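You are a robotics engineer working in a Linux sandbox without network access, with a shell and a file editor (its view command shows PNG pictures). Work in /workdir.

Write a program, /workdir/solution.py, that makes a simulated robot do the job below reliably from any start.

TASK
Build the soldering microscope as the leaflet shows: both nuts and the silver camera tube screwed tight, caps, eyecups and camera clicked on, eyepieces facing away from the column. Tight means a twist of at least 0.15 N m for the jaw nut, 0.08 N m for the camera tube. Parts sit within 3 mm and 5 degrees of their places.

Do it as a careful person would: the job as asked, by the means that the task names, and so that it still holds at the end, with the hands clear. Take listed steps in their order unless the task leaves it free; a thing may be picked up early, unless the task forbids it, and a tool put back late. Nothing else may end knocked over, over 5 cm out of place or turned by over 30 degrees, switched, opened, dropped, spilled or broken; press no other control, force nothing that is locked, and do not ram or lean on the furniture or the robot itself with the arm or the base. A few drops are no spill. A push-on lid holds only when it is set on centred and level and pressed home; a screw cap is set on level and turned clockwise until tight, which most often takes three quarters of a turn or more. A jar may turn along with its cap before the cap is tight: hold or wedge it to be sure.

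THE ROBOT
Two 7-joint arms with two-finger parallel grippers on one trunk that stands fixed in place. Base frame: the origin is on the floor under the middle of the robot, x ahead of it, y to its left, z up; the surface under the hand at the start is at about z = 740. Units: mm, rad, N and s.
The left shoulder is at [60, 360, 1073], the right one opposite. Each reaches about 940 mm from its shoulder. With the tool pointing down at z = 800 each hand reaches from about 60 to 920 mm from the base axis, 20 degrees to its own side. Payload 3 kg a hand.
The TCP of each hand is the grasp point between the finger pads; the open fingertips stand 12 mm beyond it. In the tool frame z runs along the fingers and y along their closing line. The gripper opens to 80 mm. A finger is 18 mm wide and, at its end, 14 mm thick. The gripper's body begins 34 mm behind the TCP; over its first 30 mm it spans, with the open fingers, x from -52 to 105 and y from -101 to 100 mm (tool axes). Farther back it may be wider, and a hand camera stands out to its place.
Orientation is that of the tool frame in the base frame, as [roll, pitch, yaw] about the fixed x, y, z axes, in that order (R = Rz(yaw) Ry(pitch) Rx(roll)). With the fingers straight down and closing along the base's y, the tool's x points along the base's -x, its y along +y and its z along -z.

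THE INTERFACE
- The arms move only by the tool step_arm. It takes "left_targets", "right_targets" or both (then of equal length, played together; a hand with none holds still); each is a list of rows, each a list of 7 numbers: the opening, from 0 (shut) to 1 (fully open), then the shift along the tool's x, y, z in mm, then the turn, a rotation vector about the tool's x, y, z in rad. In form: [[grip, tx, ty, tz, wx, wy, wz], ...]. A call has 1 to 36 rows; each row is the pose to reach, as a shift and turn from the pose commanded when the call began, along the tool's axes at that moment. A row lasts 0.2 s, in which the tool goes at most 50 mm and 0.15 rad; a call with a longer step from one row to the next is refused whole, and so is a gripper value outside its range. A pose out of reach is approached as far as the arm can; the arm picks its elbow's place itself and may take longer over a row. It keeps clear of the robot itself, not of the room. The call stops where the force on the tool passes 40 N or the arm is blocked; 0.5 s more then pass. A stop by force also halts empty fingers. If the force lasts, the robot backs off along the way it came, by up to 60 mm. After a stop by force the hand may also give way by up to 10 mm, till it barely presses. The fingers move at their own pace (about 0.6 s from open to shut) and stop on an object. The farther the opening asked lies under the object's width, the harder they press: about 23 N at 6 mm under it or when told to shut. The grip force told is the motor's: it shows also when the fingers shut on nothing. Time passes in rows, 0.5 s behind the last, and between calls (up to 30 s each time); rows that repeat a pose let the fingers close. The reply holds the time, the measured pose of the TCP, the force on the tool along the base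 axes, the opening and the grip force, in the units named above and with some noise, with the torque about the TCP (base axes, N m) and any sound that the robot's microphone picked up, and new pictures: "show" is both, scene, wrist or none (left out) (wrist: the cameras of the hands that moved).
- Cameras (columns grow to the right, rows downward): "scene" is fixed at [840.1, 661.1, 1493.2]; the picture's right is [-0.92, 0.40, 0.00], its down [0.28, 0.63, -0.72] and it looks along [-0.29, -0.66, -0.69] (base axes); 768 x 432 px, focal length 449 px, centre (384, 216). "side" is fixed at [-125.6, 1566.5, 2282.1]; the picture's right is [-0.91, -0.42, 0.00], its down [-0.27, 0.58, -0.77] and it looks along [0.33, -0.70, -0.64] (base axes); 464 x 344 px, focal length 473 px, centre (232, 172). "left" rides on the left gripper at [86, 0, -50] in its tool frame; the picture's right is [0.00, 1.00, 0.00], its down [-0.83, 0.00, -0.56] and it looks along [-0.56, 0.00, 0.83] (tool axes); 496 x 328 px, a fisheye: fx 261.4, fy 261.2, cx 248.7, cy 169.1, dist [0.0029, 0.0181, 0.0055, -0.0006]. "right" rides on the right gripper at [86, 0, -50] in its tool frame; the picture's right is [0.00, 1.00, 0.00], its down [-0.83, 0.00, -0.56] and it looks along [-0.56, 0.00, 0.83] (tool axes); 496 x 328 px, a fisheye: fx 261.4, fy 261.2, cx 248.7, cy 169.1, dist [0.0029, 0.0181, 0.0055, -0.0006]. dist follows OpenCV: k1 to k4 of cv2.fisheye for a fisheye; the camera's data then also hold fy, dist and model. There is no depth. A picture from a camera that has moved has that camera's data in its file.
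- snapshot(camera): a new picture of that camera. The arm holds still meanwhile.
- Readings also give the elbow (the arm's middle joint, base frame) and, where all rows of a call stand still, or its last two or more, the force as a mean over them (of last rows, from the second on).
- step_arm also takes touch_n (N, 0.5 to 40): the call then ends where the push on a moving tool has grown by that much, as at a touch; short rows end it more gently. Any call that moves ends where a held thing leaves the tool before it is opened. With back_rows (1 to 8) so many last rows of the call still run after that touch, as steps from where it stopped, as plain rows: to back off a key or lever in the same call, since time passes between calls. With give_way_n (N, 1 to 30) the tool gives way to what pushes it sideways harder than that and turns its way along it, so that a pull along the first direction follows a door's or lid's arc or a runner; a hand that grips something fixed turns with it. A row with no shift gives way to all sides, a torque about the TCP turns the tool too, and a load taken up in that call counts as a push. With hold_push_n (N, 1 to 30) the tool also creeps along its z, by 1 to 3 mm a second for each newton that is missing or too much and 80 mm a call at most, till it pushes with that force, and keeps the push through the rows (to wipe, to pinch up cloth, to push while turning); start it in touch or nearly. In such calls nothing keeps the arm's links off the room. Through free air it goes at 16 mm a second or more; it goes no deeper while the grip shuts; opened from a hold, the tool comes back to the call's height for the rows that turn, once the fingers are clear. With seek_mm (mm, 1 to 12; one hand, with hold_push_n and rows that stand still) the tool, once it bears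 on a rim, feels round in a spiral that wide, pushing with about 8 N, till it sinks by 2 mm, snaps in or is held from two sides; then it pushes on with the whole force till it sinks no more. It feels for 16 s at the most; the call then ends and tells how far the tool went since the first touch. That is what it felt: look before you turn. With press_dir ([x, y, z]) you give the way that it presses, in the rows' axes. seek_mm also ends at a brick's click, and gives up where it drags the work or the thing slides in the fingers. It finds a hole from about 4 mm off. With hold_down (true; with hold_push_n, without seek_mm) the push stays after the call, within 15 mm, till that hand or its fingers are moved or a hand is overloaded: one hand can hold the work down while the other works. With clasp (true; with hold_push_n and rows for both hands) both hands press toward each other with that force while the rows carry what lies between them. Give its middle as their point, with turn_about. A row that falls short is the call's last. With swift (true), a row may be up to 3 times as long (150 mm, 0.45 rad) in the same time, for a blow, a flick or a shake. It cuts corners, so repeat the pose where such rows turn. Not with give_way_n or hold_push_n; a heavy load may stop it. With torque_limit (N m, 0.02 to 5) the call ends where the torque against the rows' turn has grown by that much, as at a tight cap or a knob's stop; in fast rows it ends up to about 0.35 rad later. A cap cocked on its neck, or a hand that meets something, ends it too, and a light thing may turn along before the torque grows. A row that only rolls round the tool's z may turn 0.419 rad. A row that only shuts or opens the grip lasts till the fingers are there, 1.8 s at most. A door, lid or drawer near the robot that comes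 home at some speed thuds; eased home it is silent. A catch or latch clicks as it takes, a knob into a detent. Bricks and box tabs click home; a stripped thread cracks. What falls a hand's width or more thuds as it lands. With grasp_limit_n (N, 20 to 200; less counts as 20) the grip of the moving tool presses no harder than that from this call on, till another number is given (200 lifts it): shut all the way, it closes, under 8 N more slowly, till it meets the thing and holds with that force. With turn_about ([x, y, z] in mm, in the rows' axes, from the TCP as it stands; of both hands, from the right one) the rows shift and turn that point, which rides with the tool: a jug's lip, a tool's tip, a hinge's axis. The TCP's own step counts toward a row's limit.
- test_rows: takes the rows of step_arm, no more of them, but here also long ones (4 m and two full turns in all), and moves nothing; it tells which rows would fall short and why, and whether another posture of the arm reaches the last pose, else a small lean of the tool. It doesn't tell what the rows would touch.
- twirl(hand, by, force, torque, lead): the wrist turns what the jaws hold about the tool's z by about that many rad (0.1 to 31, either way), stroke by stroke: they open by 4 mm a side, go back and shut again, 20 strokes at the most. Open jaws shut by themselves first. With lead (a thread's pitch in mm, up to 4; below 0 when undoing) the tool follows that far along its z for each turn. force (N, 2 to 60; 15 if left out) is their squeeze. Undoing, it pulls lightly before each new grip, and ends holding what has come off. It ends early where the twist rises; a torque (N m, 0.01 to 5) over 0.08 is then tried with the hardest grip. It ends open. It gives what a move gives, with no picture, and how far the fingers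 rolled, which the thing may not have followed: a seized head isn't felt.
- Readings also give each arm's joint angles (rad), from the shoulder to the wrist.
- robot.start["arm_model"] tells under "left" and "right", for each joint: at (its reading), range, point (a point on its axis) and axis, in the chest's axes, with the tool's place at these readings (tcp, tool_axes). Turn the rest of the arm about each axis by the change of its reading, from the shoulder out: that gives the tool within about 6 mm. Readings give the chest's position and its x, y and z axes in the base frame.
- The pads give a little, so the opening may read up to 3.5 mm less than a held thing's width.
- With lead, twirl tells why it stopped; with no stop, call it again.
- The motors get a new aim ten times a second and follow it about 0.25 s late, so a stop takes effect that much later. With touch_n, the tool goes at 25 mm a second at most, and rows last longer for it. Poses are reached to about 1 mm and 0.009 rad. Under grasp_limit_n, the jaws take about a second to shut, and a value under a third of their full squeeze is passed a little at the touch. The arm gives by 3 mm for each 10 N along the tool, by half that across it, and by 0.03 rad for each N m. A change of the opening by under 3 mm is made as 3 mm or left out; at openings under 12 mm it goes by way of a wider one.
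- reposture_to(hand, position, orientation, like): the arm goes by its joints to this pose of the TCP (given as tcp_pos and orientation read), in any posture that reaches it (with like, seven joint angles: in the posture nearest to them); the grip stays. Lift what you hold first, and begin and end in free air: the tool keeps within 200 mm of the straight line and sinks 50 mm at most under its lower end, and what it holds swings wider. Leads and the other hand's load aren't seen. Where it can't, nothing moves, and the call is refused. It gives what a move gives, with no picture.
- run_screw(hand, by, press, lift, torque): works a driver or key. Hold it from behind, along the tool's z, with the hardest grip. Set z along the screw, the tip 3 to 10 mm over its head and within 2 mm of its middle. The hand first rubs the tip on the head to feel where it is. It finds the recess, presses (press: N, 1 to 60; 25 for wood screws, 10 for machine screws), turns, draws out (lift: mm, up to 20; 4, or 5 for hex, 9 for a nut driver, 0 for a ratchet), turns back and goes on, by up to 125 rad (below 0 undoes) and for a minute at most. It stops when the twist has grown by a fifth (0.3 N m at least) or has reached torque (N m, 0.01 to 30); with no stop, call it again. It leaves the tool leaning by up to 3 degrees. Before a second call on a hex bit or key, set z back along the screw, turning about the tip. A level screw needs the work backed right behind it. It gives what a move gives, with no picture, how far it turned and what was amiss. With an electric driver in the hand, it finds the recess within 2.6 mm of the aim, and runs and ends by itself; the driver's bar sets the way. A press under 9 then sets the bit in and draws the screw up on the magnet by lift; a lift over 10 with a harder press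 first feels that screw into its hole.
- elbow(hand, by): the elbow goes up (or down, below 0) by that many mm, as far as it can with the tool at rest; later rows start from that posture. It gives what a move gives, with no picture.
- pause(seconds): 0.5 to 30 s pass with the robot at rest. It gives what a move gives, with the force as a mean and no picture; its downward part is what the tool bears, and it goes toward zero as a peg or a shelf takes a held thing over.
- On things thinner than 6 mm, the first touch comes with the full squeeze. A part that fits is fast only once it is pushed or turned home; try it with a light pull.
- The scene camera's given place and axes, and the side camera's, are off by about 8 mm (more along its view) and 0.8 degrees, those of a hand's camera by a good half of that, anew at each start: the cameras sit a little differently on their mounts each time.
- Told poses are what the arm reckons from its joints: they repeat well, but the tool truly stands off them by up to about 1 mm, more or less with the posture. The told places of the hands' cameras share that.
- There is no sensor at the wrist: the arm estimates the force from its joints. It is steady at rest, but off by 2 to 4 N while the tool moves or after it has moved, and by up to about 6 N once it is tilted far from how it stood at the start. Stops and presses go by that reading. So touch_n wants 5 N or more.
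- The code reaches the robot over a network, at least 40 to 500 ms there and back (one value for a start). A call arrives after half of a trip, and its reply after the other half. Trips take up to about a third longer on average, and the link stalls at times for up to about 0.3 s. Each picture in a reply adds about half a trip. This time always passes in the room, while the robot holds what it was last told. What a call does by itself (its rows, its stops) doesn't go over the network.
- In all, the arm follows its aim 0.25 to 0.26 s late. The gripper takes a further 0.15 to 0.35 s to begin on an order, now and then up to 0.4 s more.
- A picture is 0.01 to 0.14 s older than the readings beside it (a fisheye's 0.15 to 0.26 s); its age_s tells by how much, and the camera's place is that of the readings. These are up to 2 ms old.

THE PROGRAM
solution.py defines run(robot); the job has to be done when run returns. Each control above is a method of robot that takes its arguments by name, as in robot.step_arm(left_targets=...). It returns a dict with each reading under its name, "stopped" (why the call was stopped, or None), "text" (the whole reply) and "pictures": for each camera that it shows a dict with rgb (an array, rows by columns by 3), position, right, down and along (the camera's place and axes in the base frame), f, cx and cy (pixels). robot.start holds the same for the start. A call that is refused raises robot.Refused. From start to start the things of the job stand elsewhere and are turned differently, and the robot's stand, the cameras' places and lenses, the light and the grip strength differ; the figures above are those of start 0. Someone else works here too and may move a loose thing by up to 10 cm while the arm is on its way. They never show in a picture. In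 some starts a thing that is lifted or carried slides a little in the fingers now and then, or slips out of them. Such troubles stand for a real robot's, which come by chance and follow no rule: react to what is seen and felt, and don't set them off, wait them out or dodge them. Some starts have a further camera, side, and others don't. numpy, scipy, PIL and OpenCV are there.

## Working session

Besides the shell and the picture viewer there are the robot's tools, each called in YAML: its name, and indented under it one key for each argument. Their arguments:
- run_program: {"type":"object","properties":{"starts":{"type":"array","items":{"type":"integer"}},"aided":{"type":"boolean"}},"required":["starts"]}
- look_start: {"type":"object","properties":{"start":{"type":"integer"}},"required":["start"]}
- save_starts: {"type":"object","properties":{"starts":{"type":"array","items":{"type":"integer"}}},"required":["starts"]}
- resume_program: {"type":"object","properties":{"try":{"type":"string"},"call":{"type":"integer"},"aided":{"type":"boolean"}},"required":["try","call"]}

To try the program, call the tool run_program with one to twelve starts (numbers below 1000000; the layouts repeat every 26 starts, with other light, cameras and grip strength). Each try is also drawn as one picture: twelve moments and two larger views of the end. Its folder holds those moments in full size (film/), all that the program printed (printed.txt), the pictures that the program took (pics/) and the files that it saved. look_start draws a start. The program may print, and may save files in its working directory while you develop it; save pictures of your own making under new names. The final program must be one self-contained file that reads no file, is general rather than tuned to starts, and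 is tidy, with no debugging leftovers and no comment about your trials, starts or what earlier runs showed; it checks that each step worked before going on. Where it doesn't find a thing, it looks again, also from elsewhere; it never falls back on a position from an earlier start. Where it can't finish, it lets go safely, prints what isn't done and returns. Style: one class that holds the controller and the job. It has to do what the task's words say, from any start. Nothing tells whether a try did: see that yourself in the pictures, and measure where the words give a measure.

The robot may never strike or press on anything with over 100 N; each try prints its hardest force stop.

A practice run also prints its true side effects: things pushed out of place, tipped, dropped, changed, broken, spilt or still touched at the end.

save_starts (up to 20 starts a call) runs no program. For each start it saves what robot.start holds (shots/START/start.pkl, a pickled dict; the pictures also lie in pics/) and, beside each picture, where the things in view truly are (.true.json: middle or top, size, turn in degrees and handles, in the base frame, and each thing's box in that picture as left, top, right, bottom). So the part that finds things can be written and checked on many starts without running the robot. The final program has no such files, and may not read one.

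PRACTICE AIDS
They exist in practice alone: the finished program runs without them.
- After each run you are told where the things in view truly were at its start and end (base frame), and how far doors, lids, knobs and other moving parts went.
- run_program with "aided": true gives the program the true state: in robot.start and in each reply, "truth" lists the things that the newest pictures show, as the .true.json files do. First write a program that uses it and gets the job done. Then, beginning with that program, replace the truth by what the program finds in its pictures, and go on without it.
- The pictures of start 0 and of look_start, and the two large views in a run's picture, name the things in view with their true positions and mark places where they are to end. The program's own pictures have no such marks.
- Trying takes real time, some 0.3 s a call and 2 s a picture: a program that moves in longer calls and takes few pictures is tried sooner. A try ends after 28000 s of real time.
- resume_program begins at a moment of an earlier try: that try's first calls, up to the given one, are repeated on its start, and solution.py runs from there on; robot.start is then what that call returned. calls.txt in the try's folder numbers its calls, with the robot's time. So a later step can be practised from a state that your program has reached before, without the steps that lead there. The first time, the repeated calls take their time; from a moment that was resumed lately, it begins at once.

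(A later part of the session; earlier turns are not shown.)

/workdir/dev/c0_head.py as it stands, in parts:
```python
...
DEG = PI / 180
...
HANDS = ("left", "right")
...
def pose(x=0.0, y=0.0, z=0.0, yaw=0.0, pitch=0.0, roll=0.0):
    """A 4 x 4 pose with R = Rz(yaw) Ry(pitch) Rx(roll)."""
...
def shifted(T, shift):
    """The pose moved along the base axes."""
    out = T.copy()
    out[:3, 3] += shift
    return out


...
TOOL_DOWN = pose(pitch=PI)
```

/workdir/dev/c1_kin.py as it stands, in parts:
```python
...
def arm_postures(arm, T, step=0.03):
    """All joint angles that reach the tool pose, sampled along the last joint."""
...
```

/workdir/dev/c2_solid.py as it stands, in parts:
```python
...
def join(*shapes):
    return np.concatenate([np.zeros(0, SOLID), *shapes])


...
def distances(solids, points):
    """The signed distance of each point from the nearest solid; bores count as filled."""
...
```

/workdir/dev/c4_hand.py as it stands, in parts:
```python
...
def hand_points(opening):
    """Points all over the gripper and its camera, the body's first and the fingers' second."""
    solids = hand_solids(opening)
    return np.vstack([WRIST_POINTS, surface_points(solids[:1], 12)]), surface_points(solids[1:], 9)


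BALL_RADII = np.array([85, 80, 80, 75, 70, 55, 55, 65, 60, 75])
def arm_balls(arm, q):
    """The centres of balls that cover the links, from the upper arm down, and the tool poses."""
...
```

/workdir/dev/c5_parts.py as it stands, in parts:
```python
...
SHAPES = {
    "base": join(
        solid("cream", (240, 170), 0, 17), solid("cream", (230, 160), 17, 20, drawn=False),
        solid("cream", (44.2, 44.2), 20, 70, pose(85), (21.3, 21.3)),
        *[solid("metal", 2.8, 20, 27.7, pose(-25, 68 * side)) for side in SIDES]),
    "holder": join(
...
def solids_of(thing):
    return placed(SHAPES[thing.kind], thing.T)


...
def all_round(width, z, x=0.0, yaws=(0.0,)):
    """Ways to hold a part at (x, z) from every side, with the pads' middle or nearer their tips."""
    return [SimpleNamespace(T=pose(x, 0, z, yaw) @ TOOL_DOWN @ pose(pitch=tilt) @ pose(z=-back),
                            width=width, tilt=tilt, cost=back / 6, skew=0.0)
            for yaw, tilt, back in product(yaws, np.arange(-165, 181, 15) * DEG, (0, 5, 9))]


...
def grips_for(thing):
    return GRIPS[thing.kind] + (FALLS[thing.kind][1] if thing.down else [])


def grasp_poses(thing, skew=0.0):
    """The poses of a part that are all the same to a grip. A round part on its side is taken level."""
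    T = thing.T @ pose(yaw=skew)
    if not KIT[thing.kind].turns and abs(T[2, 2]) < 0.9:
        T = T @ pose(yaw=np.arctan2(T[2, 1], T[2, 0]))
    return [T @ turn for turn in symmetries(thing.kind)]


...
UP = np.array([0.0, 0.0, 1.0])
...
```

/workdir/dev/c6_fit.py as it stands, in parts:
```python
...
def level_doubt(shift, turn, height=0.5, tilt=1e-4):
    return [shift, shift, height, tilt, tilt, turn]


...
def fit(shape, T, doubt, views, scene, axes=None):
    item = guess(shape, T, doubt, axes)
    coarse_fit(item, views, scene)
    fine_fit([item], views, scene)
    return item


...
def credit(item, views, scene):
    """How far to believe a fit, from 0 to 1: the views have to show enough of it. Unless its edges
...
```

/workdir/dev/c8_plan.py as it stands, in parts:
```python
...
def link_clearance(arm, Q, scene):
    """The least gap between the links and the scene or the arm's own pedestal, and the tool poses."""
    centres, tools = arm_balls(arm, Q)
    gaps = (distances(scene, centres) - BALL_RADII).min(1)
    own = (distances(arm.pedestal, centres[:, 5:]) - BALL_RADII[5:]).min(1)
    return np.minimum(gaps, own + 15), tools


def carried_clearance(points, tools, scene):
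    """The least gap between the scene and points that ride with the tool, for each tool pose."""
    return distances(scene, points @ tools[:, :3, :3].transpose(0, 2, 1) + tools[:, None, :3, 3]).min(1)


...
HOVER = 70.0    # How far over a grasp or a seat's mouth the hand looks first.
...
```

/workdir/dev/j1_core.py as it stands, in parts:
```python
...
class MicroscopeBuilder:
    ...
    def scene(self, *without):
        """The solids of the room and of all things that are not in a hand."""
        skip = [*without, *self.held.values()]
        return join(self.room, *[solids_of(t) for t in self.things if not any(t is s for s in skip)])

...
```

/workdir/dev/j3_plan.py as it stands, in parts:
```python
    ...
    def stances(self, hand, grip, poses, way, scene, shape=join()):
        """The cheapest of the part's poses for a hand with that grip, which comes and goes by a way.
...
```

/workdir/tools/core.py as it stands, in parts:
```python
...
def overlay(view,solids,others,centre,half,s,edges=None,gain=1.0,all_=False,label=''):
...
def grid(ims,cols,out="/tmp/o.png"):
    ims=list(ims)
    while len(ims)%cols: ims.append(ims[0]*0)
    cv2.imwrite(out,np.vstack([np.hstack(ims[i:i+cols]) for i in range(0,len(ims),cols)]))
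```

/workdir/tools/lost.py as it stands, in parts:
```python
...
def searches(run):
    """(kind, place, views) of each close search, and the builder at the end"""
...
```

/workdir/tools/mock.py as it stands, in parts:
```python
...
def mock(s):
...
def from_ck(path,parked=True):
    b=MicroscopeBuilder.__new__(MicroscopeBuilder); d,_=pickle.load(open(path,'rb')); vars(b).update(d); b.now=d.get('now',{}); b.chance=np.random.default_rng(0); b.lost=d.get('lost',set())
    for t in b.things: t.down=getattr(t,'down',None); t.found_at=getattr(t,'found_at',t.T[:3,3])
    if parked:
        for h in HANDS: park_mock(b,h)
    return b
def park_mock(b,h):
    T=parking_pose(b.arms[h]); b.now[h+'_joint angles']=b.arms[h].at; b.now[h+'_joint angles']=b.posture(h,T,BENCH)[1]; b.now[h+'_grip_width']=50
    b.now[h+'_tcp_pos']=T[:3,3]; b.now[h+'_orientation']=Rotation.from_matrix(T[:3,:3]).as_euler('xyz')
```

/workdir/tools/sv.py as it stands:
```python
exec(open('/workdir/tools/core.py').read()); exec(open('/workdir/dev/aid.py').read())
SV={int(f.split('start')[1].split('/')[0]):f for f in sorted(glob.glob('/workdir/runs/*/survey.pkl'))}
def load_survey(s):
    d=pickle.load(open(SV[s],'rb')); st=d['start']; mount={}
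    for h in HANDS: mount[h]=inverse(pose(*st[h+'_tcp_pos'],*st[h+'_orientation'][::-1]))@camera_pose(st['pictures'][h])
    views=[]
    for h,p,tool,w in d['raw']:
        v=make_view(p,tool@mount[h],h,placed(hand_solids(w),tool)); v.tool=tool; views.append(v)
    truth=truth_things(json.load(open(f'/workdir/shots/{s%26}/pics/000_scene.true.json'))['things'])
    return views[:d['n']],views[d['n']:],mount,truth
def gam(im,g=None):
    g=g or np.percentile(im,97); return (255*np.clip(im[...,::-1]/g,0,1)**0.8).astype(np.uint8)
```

View /tmp/o.png

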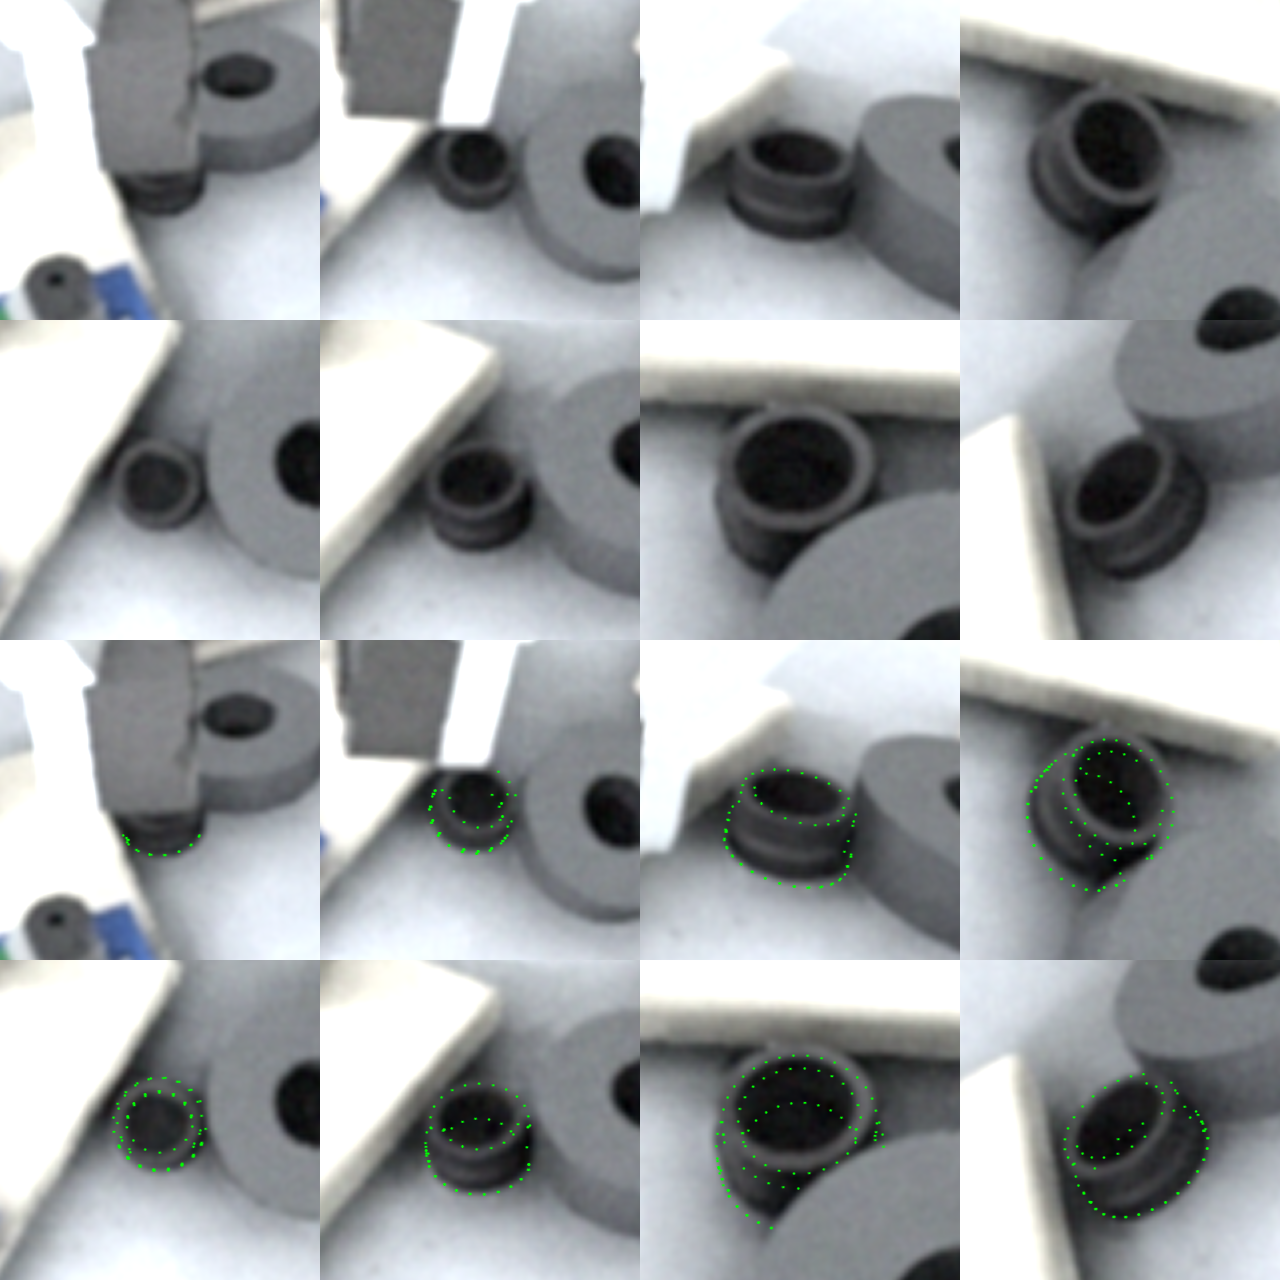

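```bash
cd /workdir; export OMP_NUM_THREADS=1 OPENBLAS_NUM_THREADS=1; cat dev/c4_hand.py dev/c6_fit.py dev/c7_search.py dev/c8_plan.py
```

```text
# ---------------------------------------------------------------- the robot's body

def hand_solids(opening):
    """The fingers and the gripper's body in the tool frame."""
    parts = [solid("unknown", (40, 204), -64, -34)]
    for side in (-1, 1):
        parts += [solid("unknown", (18.5, 14.5), -8, 12, pose(0, side * (opening / 2 + 7.25))),
                  solid("unknown", (20, 19), -21, -8, pose(0, side * (opening / 2 + 12.5))),
                  solid("unknown", (22, 19), -34, -21, pose(0, side * (opening / 2 + 18)))]
    return join(*parts)


def squeezed_view(view, width, full_width):
    """The view in which a soft thing between the fingers looks as if it had its full width."""
    out, share = SimpleNamespace(**vars(view)), min(width / full_width, 0.99)
    middle = project(view, view.tool[:3, 3])
    out.focal, out.centre = view.focal * [share, 1], middle + (view.centre - middle) * [share, 1]
    out.blockers = placed(hand_solids(full_width), view.tool)
    return out


def surface_points(solids, spacing):
    points = []
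    for s in solids:
        runs = [np.linspace(-1, 1, int(np.ceil(2 * half / spacing)) + 1) for half in s["half"]]
        grid = np.stack(np.meshgrid(*runs), -1).reshape(-1, 3)
        grid = grid[abs(grid).max(1) > 0.999]
        if s["round"]:
            grid[:, :2] = unit(grid[:, :2]) * abs(grid[:, :2]).max(1, keepdims=True)
        points.append(apply(s["T"], grid * s["half"]))
    return np.vstack(points)


WRIST = join(solid("unknown", (62, 204), -105, -64), solid("unknown", 50, -150, -105),
             solid("unknown", (45, 12), -100, -72, pose(50)),
             solid("unknown", (33, 36), -82, -45, pose(-36)), solid("unknown", (40, 30), -86, -47, pose(89)))
WRIST_POINTS = np.vstack([surface_points(WRIST[:3], 22), surface_points(WRIST[3:], 12)])


def hand_points(opening):
    """Points all over the gripper and its camera, the body's first and the fingers' second."""
    solids = hand_solids(opening)
    return np.vstack([WRIST_POINTS, surface_points(solids[:1], 12)]), surface_points(solids[1:], 9)


BALL_RADII = np.array([85, 80, 80, 75, 70, 55, 55, 65, 60, 75])


def arm_balls(arm, q):
    """The centres of balls that cover the links, from the upper arm down, and the tool poses."""
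    points, axes, tools = arm_links(arm, q)
    shoulder, elbow, wrist = points[:, 0], points[:, 3], points[:, 4]
    fore, flange = wrist - elbow, tools[:, :3, 3] - 160 * tools[:, :3, 2]
    centres = [(shoulder + elbow) / 2, elbow - 40 * axes[:, 3], elbow + 40 * axes[:, 3],
               elbow + 0.3 * fore, elbow + 0.6 * fore, wrist - 70 * axes[:, 5],
               wrist + 70 * axes[:, 5], wrist, flange - 70 * tools[:, :3, 2], flange]
    return np.stack(centres, 1), tools


# ---------------------------------------------------------------- fitting shapes to pictures

VIEW_DOUBT = np.array([0.2, 0.2, 0.2, 0.0006, 0.0006, 0.0006])
MOUNT_DOUBT = np.array([6.0, 6.0, 6.0, 0.012, 0.012, 0.012])
TRIAL_MOVES = np.vstack([np.zeros(6), qmc.Halton(6, seed=0).random(1000) * 4 - 2])


def guess(shape, T, doubt, axes=None):
    """A shape at a pose, with the doubt of each shift and turn along some axes (else level ones)."""
    return SimpleNamespace(shape=shape, T=T, start=T, doubt=np.array(doubt, float), move=np.zeros(6),
                           axes=pose(*T[:3, 3]) if axes is None else axes, support=0.0, seen=0.0)


def level_doubt(shift, turn, height=0.5, tilt=1e-4):
    return [shift, shift, height, tilt, tilt, turn]


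def twist_slopes(axes, points, slope):
    """How the misses change with a small shift and turn of the points along some axes."""
    local = slope @ axes[:3, :3]
    return np.c_[local, np.cross(apply(inverse(axes), points), local)]


def set_move(item, move):
    item.move = move
    item.T = rigid(item.axes @ from_twist(move) @ inverse(item.axes) @ item.start)


def sightings(item, views, scene, reach):
    """The item's edge points in each view that shows it, searched so many pixels to each side."""
    found = []
    for k, view in enumerate(views):
        solids = placed(item.shape, item.T)
        centres = solids["T"][:, :3, 3]
        margin = np.linalg.norm(solids["half"], axis=1) / np.linalg.norm(centres - view.T[:3, 3], axis=1)
        if in_picture(view, project(view, centres), -margin[:, None] * view.focal[0]).any():
            edges = visible_edges(view, solids, scene)
            if len(edges.points) >= 5:
                find_edges(view, edges, reach)
                found.append((k, edges, apply(inverse(item.T), edges.points)))
    return found


def coarse_fit(item, views, scene):
    """Tries moves all over the item's range of doubt, improves the best few and keeps the best."""
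    radius = np.linalg.norm(apply(inverse(item.axes) @ item.T, item.shape["T"][:, :3, 3]), axis=1).max() + 15
    span = np.linalg.norm(item.doubt[:3]) + radius * np.linalg.norm(item.doubt[3:])
    nearest = min(np.linalg.norm(view.T[:3, 3] - item.axes[:3, 3]) for view in views)
    reach = int(np.clip(2 * span * views[0].focal[0] / nearest, 4, 26))
    rows = [np.c_[twist_slopes(item.axes, e.points, edge_slopes(views[k], e, e.points)) * item.doubt,
                  e.trust, e.offset, e.strength ** 2 / (e.strength ** 2 + 1)]
            for k, e, _ in sightings(item, views, scene, reach)]
    if not rows:
        return
    rows = np.vstack(rows).astype(np.float32)
    rows = rows[::1 + len(rows) // 450]
    slopes, trust, (offsets, clear) = rows[:, :6], rows[:, 6], np.split(rows[:, 7:], 2, 1)

    def judge(moves, width):
        misses = offsets - (moves.astype(np.float32) @ slopes.T)[..., None]
        agreement = clear / (1 + (misses / width) ** 2)
        return agreement.max(2) @ trust * (1 - 0.008 * dot(moves, moves)), misses, agreement

    moves = TRIAL_MOVES[np.r_[0, np.argsort(-judge(TRIAL_MOVES, 1 + reach / 10)[0])[:20]]]
    for width in np.geomspace(1 + reach / 8, 1, 9):
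        _, misses, agreement = judge(moves, width)
        best = agreement.argmax(2)[..., None]
        weights = np.take_along_axis(agreement, best, 2) ** 2 * trust[:, None] / width ** 2
        pull = (weights * np.take_along_axis(misses, best, 2))[..., 0] @ slopes - moves
        moves = moves + np.linalg.solve(slopes.T @ (weights * slopes) + np.eye(6), pull[..., None])[..., 0]
    set_move(item, moves[judge(moves, 1.0)[0].argmax()] * item.doubt)


def fine_fit(items, views, scene, widths=(2.0, 0.9), calibrate=False):
    """Moves the items till their edges lie on those in the views, and notes how well they do.

    Each view may be a little off. When calibrating, so may each camera's mount: these errors
    are returned.
    """
    doubt = np.concatenate([np.tile(MOUNT_DOUBT if calibrate else VIEW_DOUBT, 2),
                            np.tile(VIEW_DOUBT, len(views)), *[item.doubt for item in items]])
    state = np.zeros((2 + len(views) + len(items), 6))
    state[2 + len(views):] = [item.move for item in items]
    moved = [SimpleNamespace(**vars(view)) for view in views]
    for width in widths:
        seen = [sightings(item, moved, join(scene, *[placed(o.shape, o.T) for o in items if o is not item]),
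                          int(2 * width + 1)) for item in items]
        for _ in range(4):
            normal, pull = np.diag(doubt ** -2), -state.ravel() / doubt ** 2
            for i, item in enumerate(items):
                total, item.seen = 0.0, 0.0
                for k, edges, own in seen[i]:
                    points = apply(item.T, own)
                    miss, weight = match_edges(moved[k], edges, points, width)
                    slope = edge_slopes(moved[k], edges, points)
                    by_camera = -twist_slopes(moved[k].T, points, slope)
                    J = np.c_[by_camera, by_camera, twist_slopes(item.axes, points, slope)]
                    blocks = np.array([HANDS.index(views[k].hand), 2 + k, 2 + len(views) + i])
                    at = (6 * blocks[:, None] + np.arange(6)).ravel()
                    normal[np.ix_(at, at)] += J.T @ (J * weight[:, None]) / width ** 2
                    pull[at] += J.T @ (weight * miss) / width ** 2
                    total, item.seen = total + weight.sum(), item.seen + edges.trust.sum()
                item.support = total / (item.seen + 3)
            spread_left = np.linalg.inv(normal)
            state += (spread_left @ pull).reshape(-1, 6)
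            for k, view in enumerate(views):
                moved[k].T = view.T @ from_twist(state[HANDS.index(view.hand)] + state[2 + k])
            for i, item in enumerate(items, 2 + len(views)):
                set_move(item, state[i].copy())
                item.error = np.sqrt(np.diag(spread_left)[6 * i:6 * i + 6])
    return dict(zip(HANDS, state[:2]))


def fit(shape, T, doubt, views, scene, axes=None):
    item = guess(shape, T, doubt, axes)
    coarse_fit(item, views, scene)
    fine_fit([item], views, scene)
    return item


def evidence(item):
    """How much speaks for a fit: both the share and the amount of its edges that show."""
    return item.support * np.sqrt(item.seen)


def credit(item, views, scene):
    """How far to believe a fit, from 0 to 1: the views have to show enough of it. Unless its edges
    leave no doubt, they also have to show its dark colours."""
    solids, votes = placed(item.shape, item.T), [np.ones(6)]
    for view in views if evidence(item) < 7 else ():
        corners, eye = project(view, surface_points(solids, 15)), view.T[:3, 3]
        runs = np.linspace(corners.min(0) - 25, corners.max(0) + 25, 40).T
        pixels = np.stack(np.meshgrid(*runs), -1).reshape(-1, 2)
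        pixels, others = pixels[in_picture(view, pixels)], join(scene, view.blockers)
        if len(pixels) > 100:
            behind, unknown, far = shade(others, eye, pixel_rays(view, pixels))
            colour, vague, depth = shade(join(solids, others), eye, pixel_rays(view, pixels))
            error, change = np.log((sample(view.image, pixels) + 1) / behind), np.minimum(np.log(colour / behind), 0)
            around = (depth == far) & ~unknown
            telling = (dot(change, change) > 0.8) & (colour.min(1) < 0.5) & ~vague & ~unknown
            if around.any():
                error -= np.median(error[around], 0)
                votes.append((dot(error, change) > 0.5 * dot(change, change))[telling])
    return min(np.concatenate(votes).mean() / 0.65, 1) ** 2 * min(item.seen / 70, 1)


def depth_in_bench(item):
    return max(TABLE_Z - apply(item.T, surface_points(item.shape, 5))[:, 2].min(), 0)


def leaning_fit(item, views, scene):
    """The best fit near a level one for a shape that is propped up on something."""
    middle, fits = apply(item.T, item.shape["T"][:, :3, 3].mean(0)), []
    for rise, pitch, roll in product((4, 13), (-0.25, 0, 0.25), (-0.25, 0, 0.25)):
        axes = pose(*middle + rise * UP)
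        T = axes @ pose(pitch=pitch, roll=roll) @ pose(*-middle) @ item.T
        fits.append(fit(item.shape, T, [5, 5, 4, 0.09, 0.09, 0.1], views, scene, axes))
    return max([item, *[each for each in fits if depth_in_bench(each) < 3]], key=evidence)


def information(view, solids, others, axes):
    """How firmly a view would fix the shifts and turns of the solids along some axes."""
    edges = visible_edges(view, solids, others, 6.0)
    J = twist_slopes(axes, edges.points, edge_slopes(view, edges, edges.points))
    return J.T @ (J * edges.trust[:, None]) * 20 / (edges.trust.sum() + 20)


# ---------------------------------------------------------------- searching the bench

# The share of a shape's edges that has to show: to be worth a closer look, to count as seen where
# it is expected, and to count as found.
HINT, FAINT, CLEAR = 0.17, 0.25, 0.38

SEARCH_ORDER = (("column", "head", "arm", "holder", "board"),
                ("sleeve", "eyepiece", "ring", "camera", "lens", "cup", "cap", "nut"), ("jaw", "tube"))


def bench_grid(bounds, cell):
    x, y = np.meshgrid(np.arange(*bounds[:2], cell), np.arange(*bounds[2:], cell), indexing="ij")
    return np.stack([x, y, np.full(x.shape, TABLE_Z)], -1).astype(np.float32)


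def search_image(view):
    """The picture's logarithm, with a fourth layer that is 1 where the hand is not in the way."""
    if not hasattr(view, "layers"):
        rows, columns = view.image.shape[:2]
        pixels = np.stack(np.meshgrid(np.arange(2, columns, 4), np.arange(2, rows, 4)), -1)
        free = cast(view.blockers, view.T[:3, 3], pixel_rays(view, pixels.reshape(-1, 2)))[1] < 0
        free = ndimage.binary_erosion(free.reshape(pixels.shape[:2]), iterations=3, border_value=1)
        view.layers = np.dstack([cv2.GaussianBlur(np.log(view.image + 25), (0, 0), 0.9),
                                 cv2.resize(free.astype(np.float32), (columns, rows))])
    return view.layers


def edge_map(views, grid):
    """Over a level grid, the edges that the views agree on: complex numbers at twice their angle."""
    total, count = np.zeros(grid.shape[:2], np.complex64), np.zeros(grid.shape[:2], np.float32)
    for view in views:
        near = np.linalg.norm(grid[..., :2] - view.T[:2, 3], axis=-1) < 1.3 * (view.T[2, 3] - TABLE_Z)
        if near.any():
            part = np.ix_(near.any(1), near.any(0))
            pixels = project(view, grid[part])
            flat = sample(search_image(view), pixels)
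            seen = near[part] & in_picture(view, pixels, 5) & (flat[..., 3] > 0.9)
            slope = cv2.Sobel(flat, -1, 0, 1)[..., :3] + 1j * cv2.Sobel(flat, -1, 1, 0)[..., :3]
            total[part] += seen * (slope ** 2).sum(-1) / ((abs(slope) ** 2).sum(-1) + 0.35)
            count[part] += seen
    return total / (count + 0.7)


def outline(shape):
    """The level edges that a shape on the bench shows from all round: points, angles and weights."""
    found = []
    for bearing in np.arange(0.3, 2 * PI, PI / 3):
        camera = pose(0, 0, TABLE_Z, bearing, -0.5) @ pose(z=470, roll=PI)
        blank = {"rgb": np.zeros((500, 500, 3)), "f": 330, "cx": 250, "cy": 250}
        found.append(visible_edges(make_view(blank, camera), placed(shape, pose(z=TABLE_Z)), BENCH, 2.0))
    points, tangents, trust = (np.concatenate([getattr(e, name) for e in found])
                               for name in ("points", "tangents", "trust"))
    heights = np.round((points[:, 2] - TABLE_Z) / 4).astype(int).clip(0)
    trust = trust * (abs(tangents[:, 2]) < 0.6) * (heights < 55)
    shares = np.bincount(heights, trust) / trust.sum()
    keep = (trust > 0) & np.isin(heights, np.argsort(-shares)[:6]) & (shares[heights] > 0.03)
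    normals = np.arctan2(tangents[:, 1], tangents[:, 0]) + PI / 2
    return points[keep, :2], 4 * heights[keep], normals[keep], trust[keep] / trust[keep].sum()


def likely_poses(shape, turns, views, bounds, maps, count, scene, floor=0):
    """The free places on a floor that high over the bench where the edges look most like the shape's."""
    points, heights, normals, weights = outline(shape)
    heights = heights + floor
    middle = (points.min(0) + points.max(0)) / 2
    radius = np.linalg.norm(points - middle, axis=1).max()
    cell = 2.5 if radius < 50 else 5.0
    grid, half = bench_grid(bounds, cell), int(radius / cell) + 2
    for height in set(heights):
        if (height, cell) not in maps:
            maps[height, cell] = edge_map(views, grid + np.float32([0, 0, height]))
    steps = int(np.ceil(2 * PI / turns * radius / (1.6 * cell))) if turns else 1
    best, best_yaw = np.zeros(grid.shape[:2]), np.zeros(grid.shape[:2])
    for yaw in np.arange(steps) * 2 * PI / max(turns, 1) / steps:
        cells = np.round((points - middle) @ pose(yaw=yaw)[:2, :2].T / cell).astype(int) + half
        score = 0
        for height in set(heights):
            kernel, level = np.zeros((2 * half + 1,) * 2, np.complex64), heights == height
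            np.add.at(kernel, tuple(cells[level].T), weights[level] * np.exp(2j * (normals[level] + yaw)))
            for part in (np.real, np.imag):
                score = score + cv2.filter2D(part(maps[height, cell]), -1, part(kernel),
                                             borderType=cv2.BORDER_CONSTANT)
        best_yaw[score > best], best = yaw, np.maximum(best, score)
    grid = grid + floor * UP
    best *= (distances(scene, grid + 8 * UP) > 6) & (distances(scene, grid - 5 * UP) < 0)
    peaks = np.argwhere((best == ndimage.maximum_filter(best, int(radius / cell) + 3)) & (best > 0.08))
    peaks = sorted(map(tuple, peaks), key=lambda peak: -best[peak])[:count]
    return [pose(*grid[peak], best_yaw[peak]) @ pose(*-middle) for peak in peaks if best[peak] > 0.35 * best.max()]


def best_views(views, point, count):
    """The views that have a point nearest and in sight."""
    def remoteness(view):
        pixel = project(view, point)[None]
        hidden = not in_picture(view, pixel[0], 10) or sample(search_image(view), pixel)[0, 3] < 0.5
        return np.linalg.norm(point - view.T[:3, 3]) + 1000 * hidden
    return sorted(views, key=remoteness)[:count]


def bench_corner(views):
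    """The pose of the bench's near right corner, from the two long straight edges that meet there."""
    grid = bench_grid((120, 1000, -850, 500), 2.5)
    edges = edge_map(views, grid)
    lines = []
    for yaw in np.arange(-10, 10.1, 0.5) * DEG:
        spot = np.round(apply(pose(yaw=-yaw), grid)[..., :2] / 2.5).astype(int) + 600
        along = np.real(edges * np.exp(-2j * yaw))
        near = np.bincount(spot[..., 0].ravel(), (along * (grid[..., 0] < 600)).ravel())
        ahead = (spot[..., 0] > near.argmax()) & (grid[..., 1] < -440)
        right = np.bincount(spot[..., 1].ravel(), (-along * ahead).ravel())
        near, right = (ndimage.gaussian_filter1d(sums, 1.0) for sums in (near, right))
        lines.append((near.max() + right.max(), yaw, near.argmax(), right.argmax()))
    _, yaw, x, y = max(lines)
    return pose(yaw=yaw) @ pose(2.5 * (x - 600), 2.5 * (y - 600), TABLE_Z)


# ---------------------------------------------------------------- postures

def posture_costs(arm, Q):
    """How awkward postures are: near a joint's stop, stretched, or with the elbow out or down."""
    points, axes, _ = arm_links(arm, Q)
    room = np.minimum(Q - arm.limits[:, 0], arm.limits[:, 1] - Q)
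    return (12 * (np.maximum(0.45 - room, 0) ** 2).sum(1) + 6 * np.maximum(1.15 - Q[:, 3], 0) ** 2
            + 2 * axes[:, 3, 2] ** 2 + 0.05 * (Q[:, [2, 4]] ** 2).sum(1)
            + 3 * (points[:, 3, 2] < points[:, 4, 2] - 150))


def link_clearance(arm, Q, scene):
    """The least gap between the links and the scene or the arm's own pedestal, and the tool poses."""
    centres, tools = arm_balls(arm, Q)
    gaps = (distances(scene, centres) - BALL_RADII).min(1)
    own = (distances(arm.pedestal, centres[:, 5:]) - BALL_RADII[5:]).min(1)
    return np.minimum(gaps, own + 15), tools


def carried_clearance(points, tools, scene):
    """The least gap between the scene and points that ride with the tool, for each tool pose."""
    return distances(scene, points @ tools[:, :3, :3].transpose(0, 2, 1) + tools[:, None, :3, 3]).min(1)


def straight_legs(arm, start, end):
    """Postures that split a joint move so that the tool keeps near a straight line on each leg."""
    share = np.linspace(0, 1, 9)[:, None]
    path = arm_links(arm, start + share * (end - start))[2][:, :3, 3]
    bulge = np.linalg.norm(path - path[0] - share * (path[-1] - path[0]), axis=1).max()
    if bulge < 130 and path[:, 2].min() > min(path[0, 2], path[-1, 2]) - 30:
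        return [end]
    middle = (start + end) / 2
    return straight_legs(arm, start, middle) + straight_legs(arm, middle, end)


def shortest_way(lengths):
    """The nodes from the first to the second of a graph (0 is no link), or none."""
    before = csgraph.dijkstra(lengths, indices=1, return_predecessors=True)[1]
    way = [0] if before[0] >= 0 else []
    while way and way[-1] != 1:
        way.append(int(before[way[-1]]))
    return way


def aimed_tool(mount, eye, bearing, slant):
    """The tool pose that has its camera at the eye, looking along a bearing at a slant from below."""
    camera = pose(*eye, bearing) @ pose(pitch=-slant) @ pose(yaw=PI / 2, roll=PI)
    return camera @ inverse(mount)


def opening_for(grip):
    return min(grip.width + 2 * JAW_PLAY, FULLY_OPEN)


def hands_clear(first, second, turn):
    """Whether a hand with the first grip can come and go while another has the second on the same
    part, which is turned so for it."""
    holding = placed(join(WRIST, hand_solids(second.width)), inverse(first.T) @ turn @ second.T)
    for opening, back in ((first.width, 0), *[(opening_for(first), back) for back in (0, 15, 45)]):
        body, fingers = (distances(holding, points - back * UP).min() for points in hand_points(opening))
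        if body < 14 or fingers < 2.5:
            return False
    return True


def lifts_clear(thing, way, scene):
    points = surface_points(solids_of(thing), 10)
    return all(distances(scene, points + share * way).min() > 5 for share in (0.2, 0.5, 1))


def parking_pose(arm):
    return pose(330, 20 + 390 * arm.side, 1300) @ TOOL_DOWN


# Places of a hand camera over the left half of the bench: x, y, bearing and slant in degrees.
OVERVIEW = [(330, 330, 0, 15), (330, 90, 0, 15), (480, 60, -30, 5), (470, 200, -80, 12),
            (660, 90, 15, 28), (640, 330, 0, 28), (640, 260, 85, 15), (430, 290, 45, 18)]

# Bearings and slants in degrees from which the left camera sees the base to be calibrated.
CALIBRATION = [(-90, 35), (-20, 10), (-20, 48), (60, 35)]

HOVER = 70.0    # How far over a grasp or a seat's mouth the hand looks first.
MEETING_WAY = 90.0    # How far each hand comes straight to a hand-over.
SLANTED_LIFT = np.array([-30.0, 0.0, 60.0])    # For a part at the end of an arm's reach.
JAW_PLAY = 5.0    # The gap between each open finger and the part.
SQUEEZE = 14.0    # How far under a part's width the fingers are told to shut.
PAD_GIVE = 0.06    # By how many mm the pads give for each newton.
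GIVE = 0.3    # By how many mm the arm gives for each newton.
MOST_AWKWARD = 9.0    # The highest cost of a grasp that is still used.
```

```bash
cd /workdir; export OMP_NUM_THREADS=1 OPENBLAS_NUM_THREADS=1; cat > /tmp/a.py <<'E'
exec(open('/workdir/tools/lost.py').read())
np.set_printoptions(precision=2,suppress=True)
b,S,views=searches('040_start127')
cup=[t for t in b.things if t.kind=='cup'][1]
V=views(S[4][2])
sc=b.scene(cup)
for x,y,z in [(608,-104,756.9),(608,-107,756.9),(608,-107,760),(606,-107,756.9)]:
    T=cup.T.copy(); T[:3,3]=x,y,z
    for db in (level_doubt(3,1e-4,0.5),level_doubt(3,1e-4,3,0.04)):
        it=fit(SHAPES['cup'],T,db,V,sc); print(it.T[:3,3],it.T[:3,2],round(it.support,2),round(it.seen), round(credit(it,V,sc),2))
it=fit(SHAPES['cup'],T,level_doubt(3,1e-4,3,0.04),V+views(S[3][2]),sc); print(it.T[:3,3],it.T[:3,2],round(it.support,2),round(it.seen))
cup.T=it.T
V=V+views(S[3][2])[2:3]
ims=[overlay(v,None,None,cup.T[:3,3],28,6,gain=2.2) for v in V]+[overlay(v,solids_of(cup),b.scene(cup),cup.T[:3,3],28,6,gain=2.2) for v in V]
grid(ims,4)
for h in HANDS: park_mock(b,h)
for pos in [(608.3,-104.4,756.9),it.T[:3,3]]:
  cup.T[:3,3]=pos
  for grip in grips_for(cup):
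    for h in HANDS:
        s=b.stances(h,grip,grasp_poses(cup),HOVER*UP,b.scene(cup),SHAPES['cup'])
        if s.cost<50: print(h,round(grip.tilt/DEG),grip.cost,round(s.cost,2))
  print('-')
E
python /tmp/a.py
```

```text
[ 608.27 -105.02  756.91] [ 0.01 -0.   -1.  ] 0.3 182 1
[ 608.06 -104.89  756.88] [ 0.03 -0.   -1.  ] 0.3 185 1
[ 608.28 -105.1   756.92] [ 0.01 -0.   -1.  ] 0.29 182 1
[ 608.08 -105.17  757.04] [ 0.03  0.01 -1.  ] 0.29 188 1
[ 607.77 -104.81  759.89] [ 0.01 -0.   -1.  ] 0.29 205 1
[ 607.35 -104.83  759.53] [ 0.05  0.01 -1.  ] 0.31 206 1
[ 608.22 -105.11  756.92] [ 0.01 -0.   -1.  ] 0.29 182 1
[ 607.94 -105.14  757.03] [ 0.03  0.01 -1.  ] 0.29 181 1
[ 607.72 -104.39  757.1 ] [ 0.04 -0.04 -1.  ] 0.28 322
-
-
```

View /tmp/o.png

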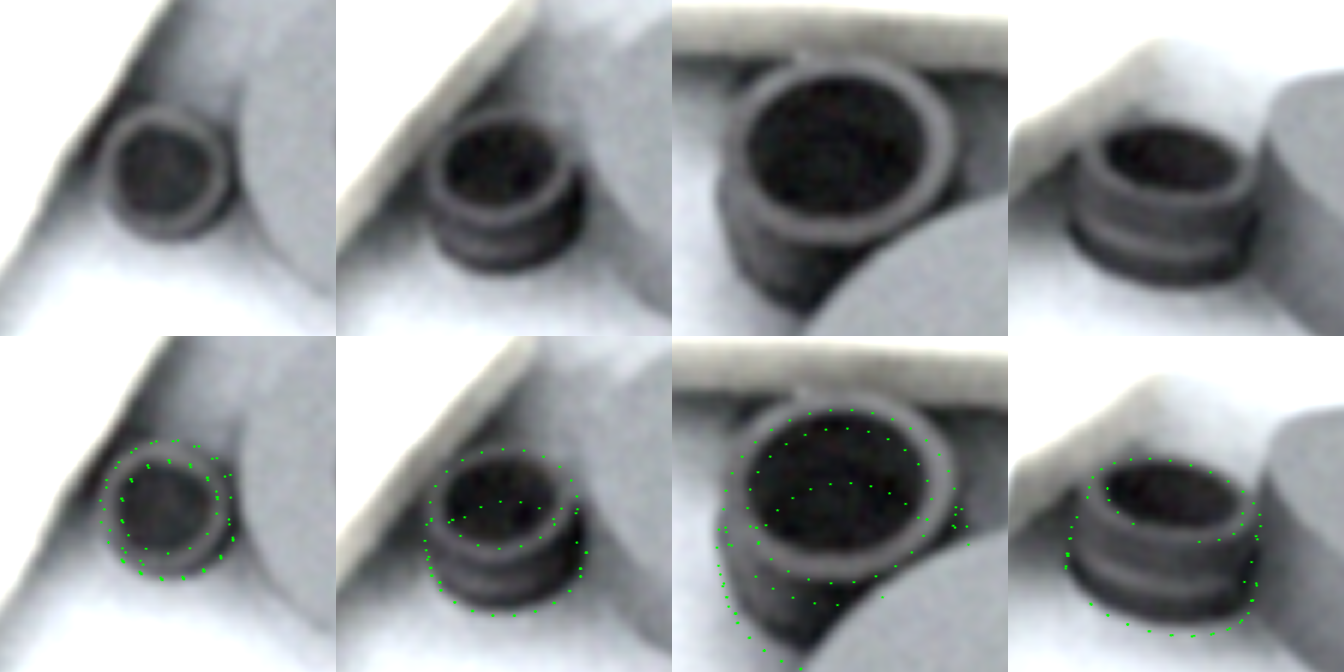

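```bash
cd /workdir; export OMP_NUM_THREADS=1 OPENBLAS_NUM_THREADS=1; cat > /tmp/a.py <<'E'
exec(open('/workdir/tools/mock.py').read())
np.set_printoptions(precision=2,suppress=True)
b=from_ck('/workdir/runs/040_start127/ck_end.pkl')
cup=[t for t in b.things if t.kind=='cup'][1]
stand=[t for t in b.things if t.kind=='stand'][0]
def test(label,sc,poses=None):
    out=[]
    for grip in grips_for(cup):
        for h in HANDS:
            s=b.stances(h,grip,poses or grasp_poses(cup),HOVER*UP,sc,SHAPES['cup'])
            if s.cost<50: out.append((round(s.cost+grip.cost,1),h,round(grip.tilt/DEG),round(grip.cost,1)))
    print(label,sorted(out)[:5])
test('no stand',b.scene(cup,stand))
test('base+stand only',join(b.room,solids_of(stand),solids_of(b.built['base'])))
for JAW_PLAY in (4,3,2): test(f'play {JAW_PLAY}',b.scene(cup))
JAW_PLAY=5
test('fine',b.scene(cup),[cup.T@pose(yaw=a*DEG) for a in range(0,360,5)])
JAW_PLAY=2.5
test('fine 2.5',b.scene(cup),[cup.T@pose(yaw=a*DEG) for a in range(0,360,5)])
E
python /tmp/a.py; cat tools/falls.py
```

```text
no stand []
base+stand only [(np.float64(2.0), 'right', 180, 1.5), (np.float64(2.2), 'left', 180, 1.5)]
play 4 []
play 3 []
play 2 []
fine []
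fine 2.5 []
import sys
exec(open('/workdir/tools/mock.py').read())
run=sys.argv[1]; rng=np.random.default_rng(int(run[-2:]))
for st in STEPS:
    if st.kind not in FALLS or st.name.startswith('second') or (sys.argv[2:] and st.kind not in sys.argv[2:]): continue
    out=[]
    for down in FALLS[st.kind][0]:
        b=from_ck(f'/workdir/runs/{run}/ck_{st.name.replace(" ","_")}.pkl'); t=b.loose(st.kind)[0]; w=lie(st.kind,down); sc=b.scene(t)[1:]
        p0=t.T[:2,3].copy()
        for k in range(200):
            t.T=pose(*(p0+rng.normal(0,15+k,2)),740,rng.uniform(0,7))@w.rest
            if distances(sc,surface_points(solids_of(t),10)).min()>8 and t.T[0,3]<820: break
        t.down=down; t0=time.time(); log=[]
        def carry(p):
            log.append(('H' if p.meeting else 'A')+f"{'' if p.thing is t else '('+p.thing.kind+')'}{p.take.hand[0]}{p.take.grip.tilt/DEG:.0f}/{p.put.grip.tilt/DEG:.0f}:{p.cost:.1f}")
            x=p.thing; 
            if x.down and (p.put.T[2,2]<0.9): x.T=p.put.T; log[-1]='S'+log[-1][1:]
            elif x.down: x.T=p.put.T if x.kind in('head','board') else pose(*p.put.T[:2,3],740,heading(p.put.T))@lie(x.kind,FOOT if KIT[x.kind].rack else None).rest; x.down=FOOT if x.kind=='column' or (x.kind in('head','board') and p.put.T[2,3]<743) else None
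            else: x.T=p.put.T
        b.carry,b.account_for_parts=carry,lambda:None
        try: p=b.prepare(st); log.append(f'ok{p.cost:.1f}')
        except RuntimeError as e: log.append('FAIL')
        out.append(f"{'F' if down==FOOT else 'T' if down==TOP else str(down).replace(' ','')} {' '.join(log)} {time.time()-t0:.0f}s")
    print(st.kind,' | '.join(out),flush=True)
```

```bash
cd /workdir; export OMP_NUM_THREADS=1 OPENBLAS_NUM_THREADS=1; cat > /tmp/a.py <<'E'
exec(open('/workdir/tools/mock.py').read())
np.set_printoptions(precision=1,suppress=True)
b=from_ck('/workdir/runs/040_start127/ck_end.pkl')
cup=[t for t in b.things if t.kind=='cup'][1]
stand=[t for t in b.things if t.kind=='stand'][0]
sc=b.scene(cup)
for tilt in (0,-7.5,-15,-22,-30,15):
  for yaw in range(0,360,15):
    grip=all_round(35.9,11)[0]; 
    tool=pose(*cup.T[:2,3],757,yaw*DEG)@TOOL_DOWN@pose(pitch=tilt*DEG)
    body,fingers=hand_points(45.9)
    path=np.array([shifted(tool,HOVER*UP*s) for s in (0,0.07,0.2,0.45,0.7,1)])
    bg=carried_clearance(body,path,sc).min(); fg=carried_clearance(fingers,path[:4],sc).min()
    if bg>-3 and fg>-3:
        r=[]
        for h in HANDS:
            Q=arm_postures(b.arms[h],tool)
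            if len(Q):
                g=link_clearance(b.arms[h],Q,sc)[0]; k=g.argmax(); c=arm_balls(b.arms[h],Q[k:k+1])[0][0]; d=distances(sc,c)-BALL_RADII
                r.append((h,round(g.max()),int(d.argmin()),[t.kind for t in b.things if abs(distances(solids_of(t),c[d.argmin()])-BALL_RADII[d.argmin()]-d.min())<0.1]))
        print(tilt,yaw,round(bg,1),round(fg,1),r)
E
python /tmp/a.py
```

```text
0 90 22.2 -0.7 [('left', -43, 6, ['head']), ('right', 0, 9, ['arm'])]
0 105 19.2 3.6 [('left', -44, 6, ['head']), ('right', 0, 9, ['arm'])]
-7.5 90 23.5 -0.8 [('left', -25, 6, ['head']), ('right', 21, 9, ['arm'])]
-7.5 105 24.7 2.2 [('left', -42, 4, ['eyepiece']), ('right', 20, 9, ['arm'])]
-15 90 17.9 -1.3 [('left', -2, 4, ['eyepiece']), ('right', 41, 9, ['arm'])]
-15 105 15.9 1.0 [('left', -51, 4, ['eyepiece']), ('right', 40, 9, ['arm'])]
-22 90 7.7 -2.8 [('left', 10, 4, ['eyepiece']), ('right', 60, 9, [])]
-22 105 4.0 -0.0 [('left', -70, 4, ['eyepiece']), ('right', 58, 9, [])]
```

```bash
cd /workdir; cat tools/events.py | head -30; for d in runs/03[0-9]_* runs/040_*; do n=$(grep -c "left the tool" $d/trace.txt 2>/dev/null); echo "$(basename $d) drops=$n $(grep -E 'not in the fingers|left the tool' -A4 $d/trace.txt | grep SEARCH | cut -c10-40 | tr '\n' ' ') | $(grep -h Stopped $d/printed.txt | cut -c1-70)"; done
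```

```text
import glob,re,sys,numpy as np
for n in sys.argv[1:]:
  for f in sorted(glob.glob(f'/workdir/runs/{n}*/trace.txt')):
    out=[]; kind=None; t0=None; picks=0; carried=0
    for l in open(f):
        if l.startswith('* pick'): kind=l.split()[2]; t0=None; continue
        m=re.match(r'  #(\d+) (\w+) (\w) (\[.*?\]) p=\[(.*?)\].* w=([\d.]+) g=([\d.]+) t=([\d.]+) (.*)',l)
        if not m or not kind: continue
        z,w,g,t=float(m[5].split()[2]),float(m[6]),float(m[7]),float(m[8])
        if t0 is None:
            if g>1.5: t0,g0,w0,z0,tp,k=t,g,w,z,t,0; picks+=1; hand=m[3]
            continue
        if m[3]!=hand: continue
        k+=1
        if 'left the tool' in m[9]: out.append(f'{kind}:DROP k{k} {tp-t0:.0f}-{t-t0:.0f}s z{z-740:.0f}'); kind=None
        elif g<1 and w>w0+6: carried+=t-t0; kind=None
        elif kind!='cup' and (abs(g-g0)>3.5 or abs(w-w0)>0.6) and 'hold_push' not in m[4]: out.append(f'{kind}:k{k} {tp-t0:.0f}-{t-t0:.0f}s g{g0:.0f}>{g:.0f} w{w-w0:+.1f}')
        g0,tp=g,t; w0=w if g>1 else w0
    print(f.split('/')[3],picks,round(carried),'; '.join(out)[:600])
030_start10 drops=0  | 
031_start1 drops=0  | Stopped, as the right arm was stopped: stopped (right hand): the force
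031_start13 drops=0  | Stopped, as a cup is not found. Not done: first cup, second cup.
031_start17 drops=2 ['arm'] [528. 333.]  | Stopped, as a arm is not found. Not done: arm, cap, ring, lens, head, 
031_start20 drops=6 ['jaw'] [431. 361.] ['lens'] [ 497. -156.] ['eyepiece'] [ 516. -298.]  | Stopped, as a eyepiece is not found. Not done: second eyepiece, first 
031_start21 drops=0  | 
031_start23 drops=2 ['cup'] [ 458. -176.]  | 
031_start24 drops=0  | 
031_start25 drops=0  | Stopped, as no clear way for the right arm. Not done: first eyepiece, 
031_start3 drops=0  | Stopped, as a cup is not found. Not done: second cup.
031_start36 drops=0  | Stopped, as a cup is not found. Not done: first cup, second cup.
032_start52 drops=2  | 
032_start54 drops=0  | 
032_start57 drops=0  | 
032_start59 drops=1  | 
033_start104 drops=0  | Stopped, as the head does not stay straight. Not done: second cup.
033_start105 drops=2 ['holder'] [499. 403.]  | 
033_start106 drops=0  | Stopped, as no hand can get at the cup. Not done: first cup, second cu
033_start107 drops=2  | 
033_start108 drops=4 ['sleeve'] [777. 190.] ['head'] [ 839. -156.]  | 
033_start109 drops=0  | Stopped, as a cup is not found. Not done: first cup, second cup.
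033_start110 drops=0  | 
033_start111 drops=2  | 
033_start112 drops=0  | 
033_start122 drops=0  | 
034_start104 drops=1 ['cup', 'jaw'] [ 476. -187.]  | 
034_start106 drops=1  | 
034_start107 drops=1 ['cup', 'jaw'] [441. -30.]  | 
034_start122 drops=0  | 
035_start113 drops=1  | 
035_start114 drops=1 ['eyepiece'] [ 703. -384.]  | 
035_start115 drops=1 ['jaw'] [553. 373.]  | Stopped, as no hand can get at the jaw. Not done: second jaw, first nu
035_start116 drops=1  | 
036_start0 drops=1  | 
037_start0 drops=6  | 
037_start2 drops=0  | 
038_start117 drops=0  | 
038_start118 drops=0  | Stopped, as no hand can get at the jaw. Not done: second jaw, first nu
038_start119 drops=1  | 
039_start120 drops=3  | 
039_start121 drops=0  | 
039_start123 drops=0  | 
039_start124 drops=1  | 
039_start125 drops=0  | Stopped, as a ring is not found. Not done: ring, lens, head, tube, cam
039_start144 drops=0  | 
040_start126 drops=3 ['arm'] [811. 283.] ['arm'] [810. 291.]  | 
040_start127 drops=5 ['holder'] [529. 459.] ['sleeve'] [531. 160.] ['cup'] [458. -77.]  | Stopped, as no hand can get at the cup. Not done: first cup, second cu
040_start128 drops=0  | Stopped, as no hand can get at the cup. Not done: second cup.
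040_start129 drops=1  | 
040_start130 drops=1  | 
040_start131 drops=2 ['eyepiece'] [ 751. -369.]  | 
040_start132 drops=1  | 
040_start133 drops=1  | 
040_start134 drops=0  | 
040_start135 drops=0  | 
040_start136 drops=0  | 
040_start151 drops=0  | 
```

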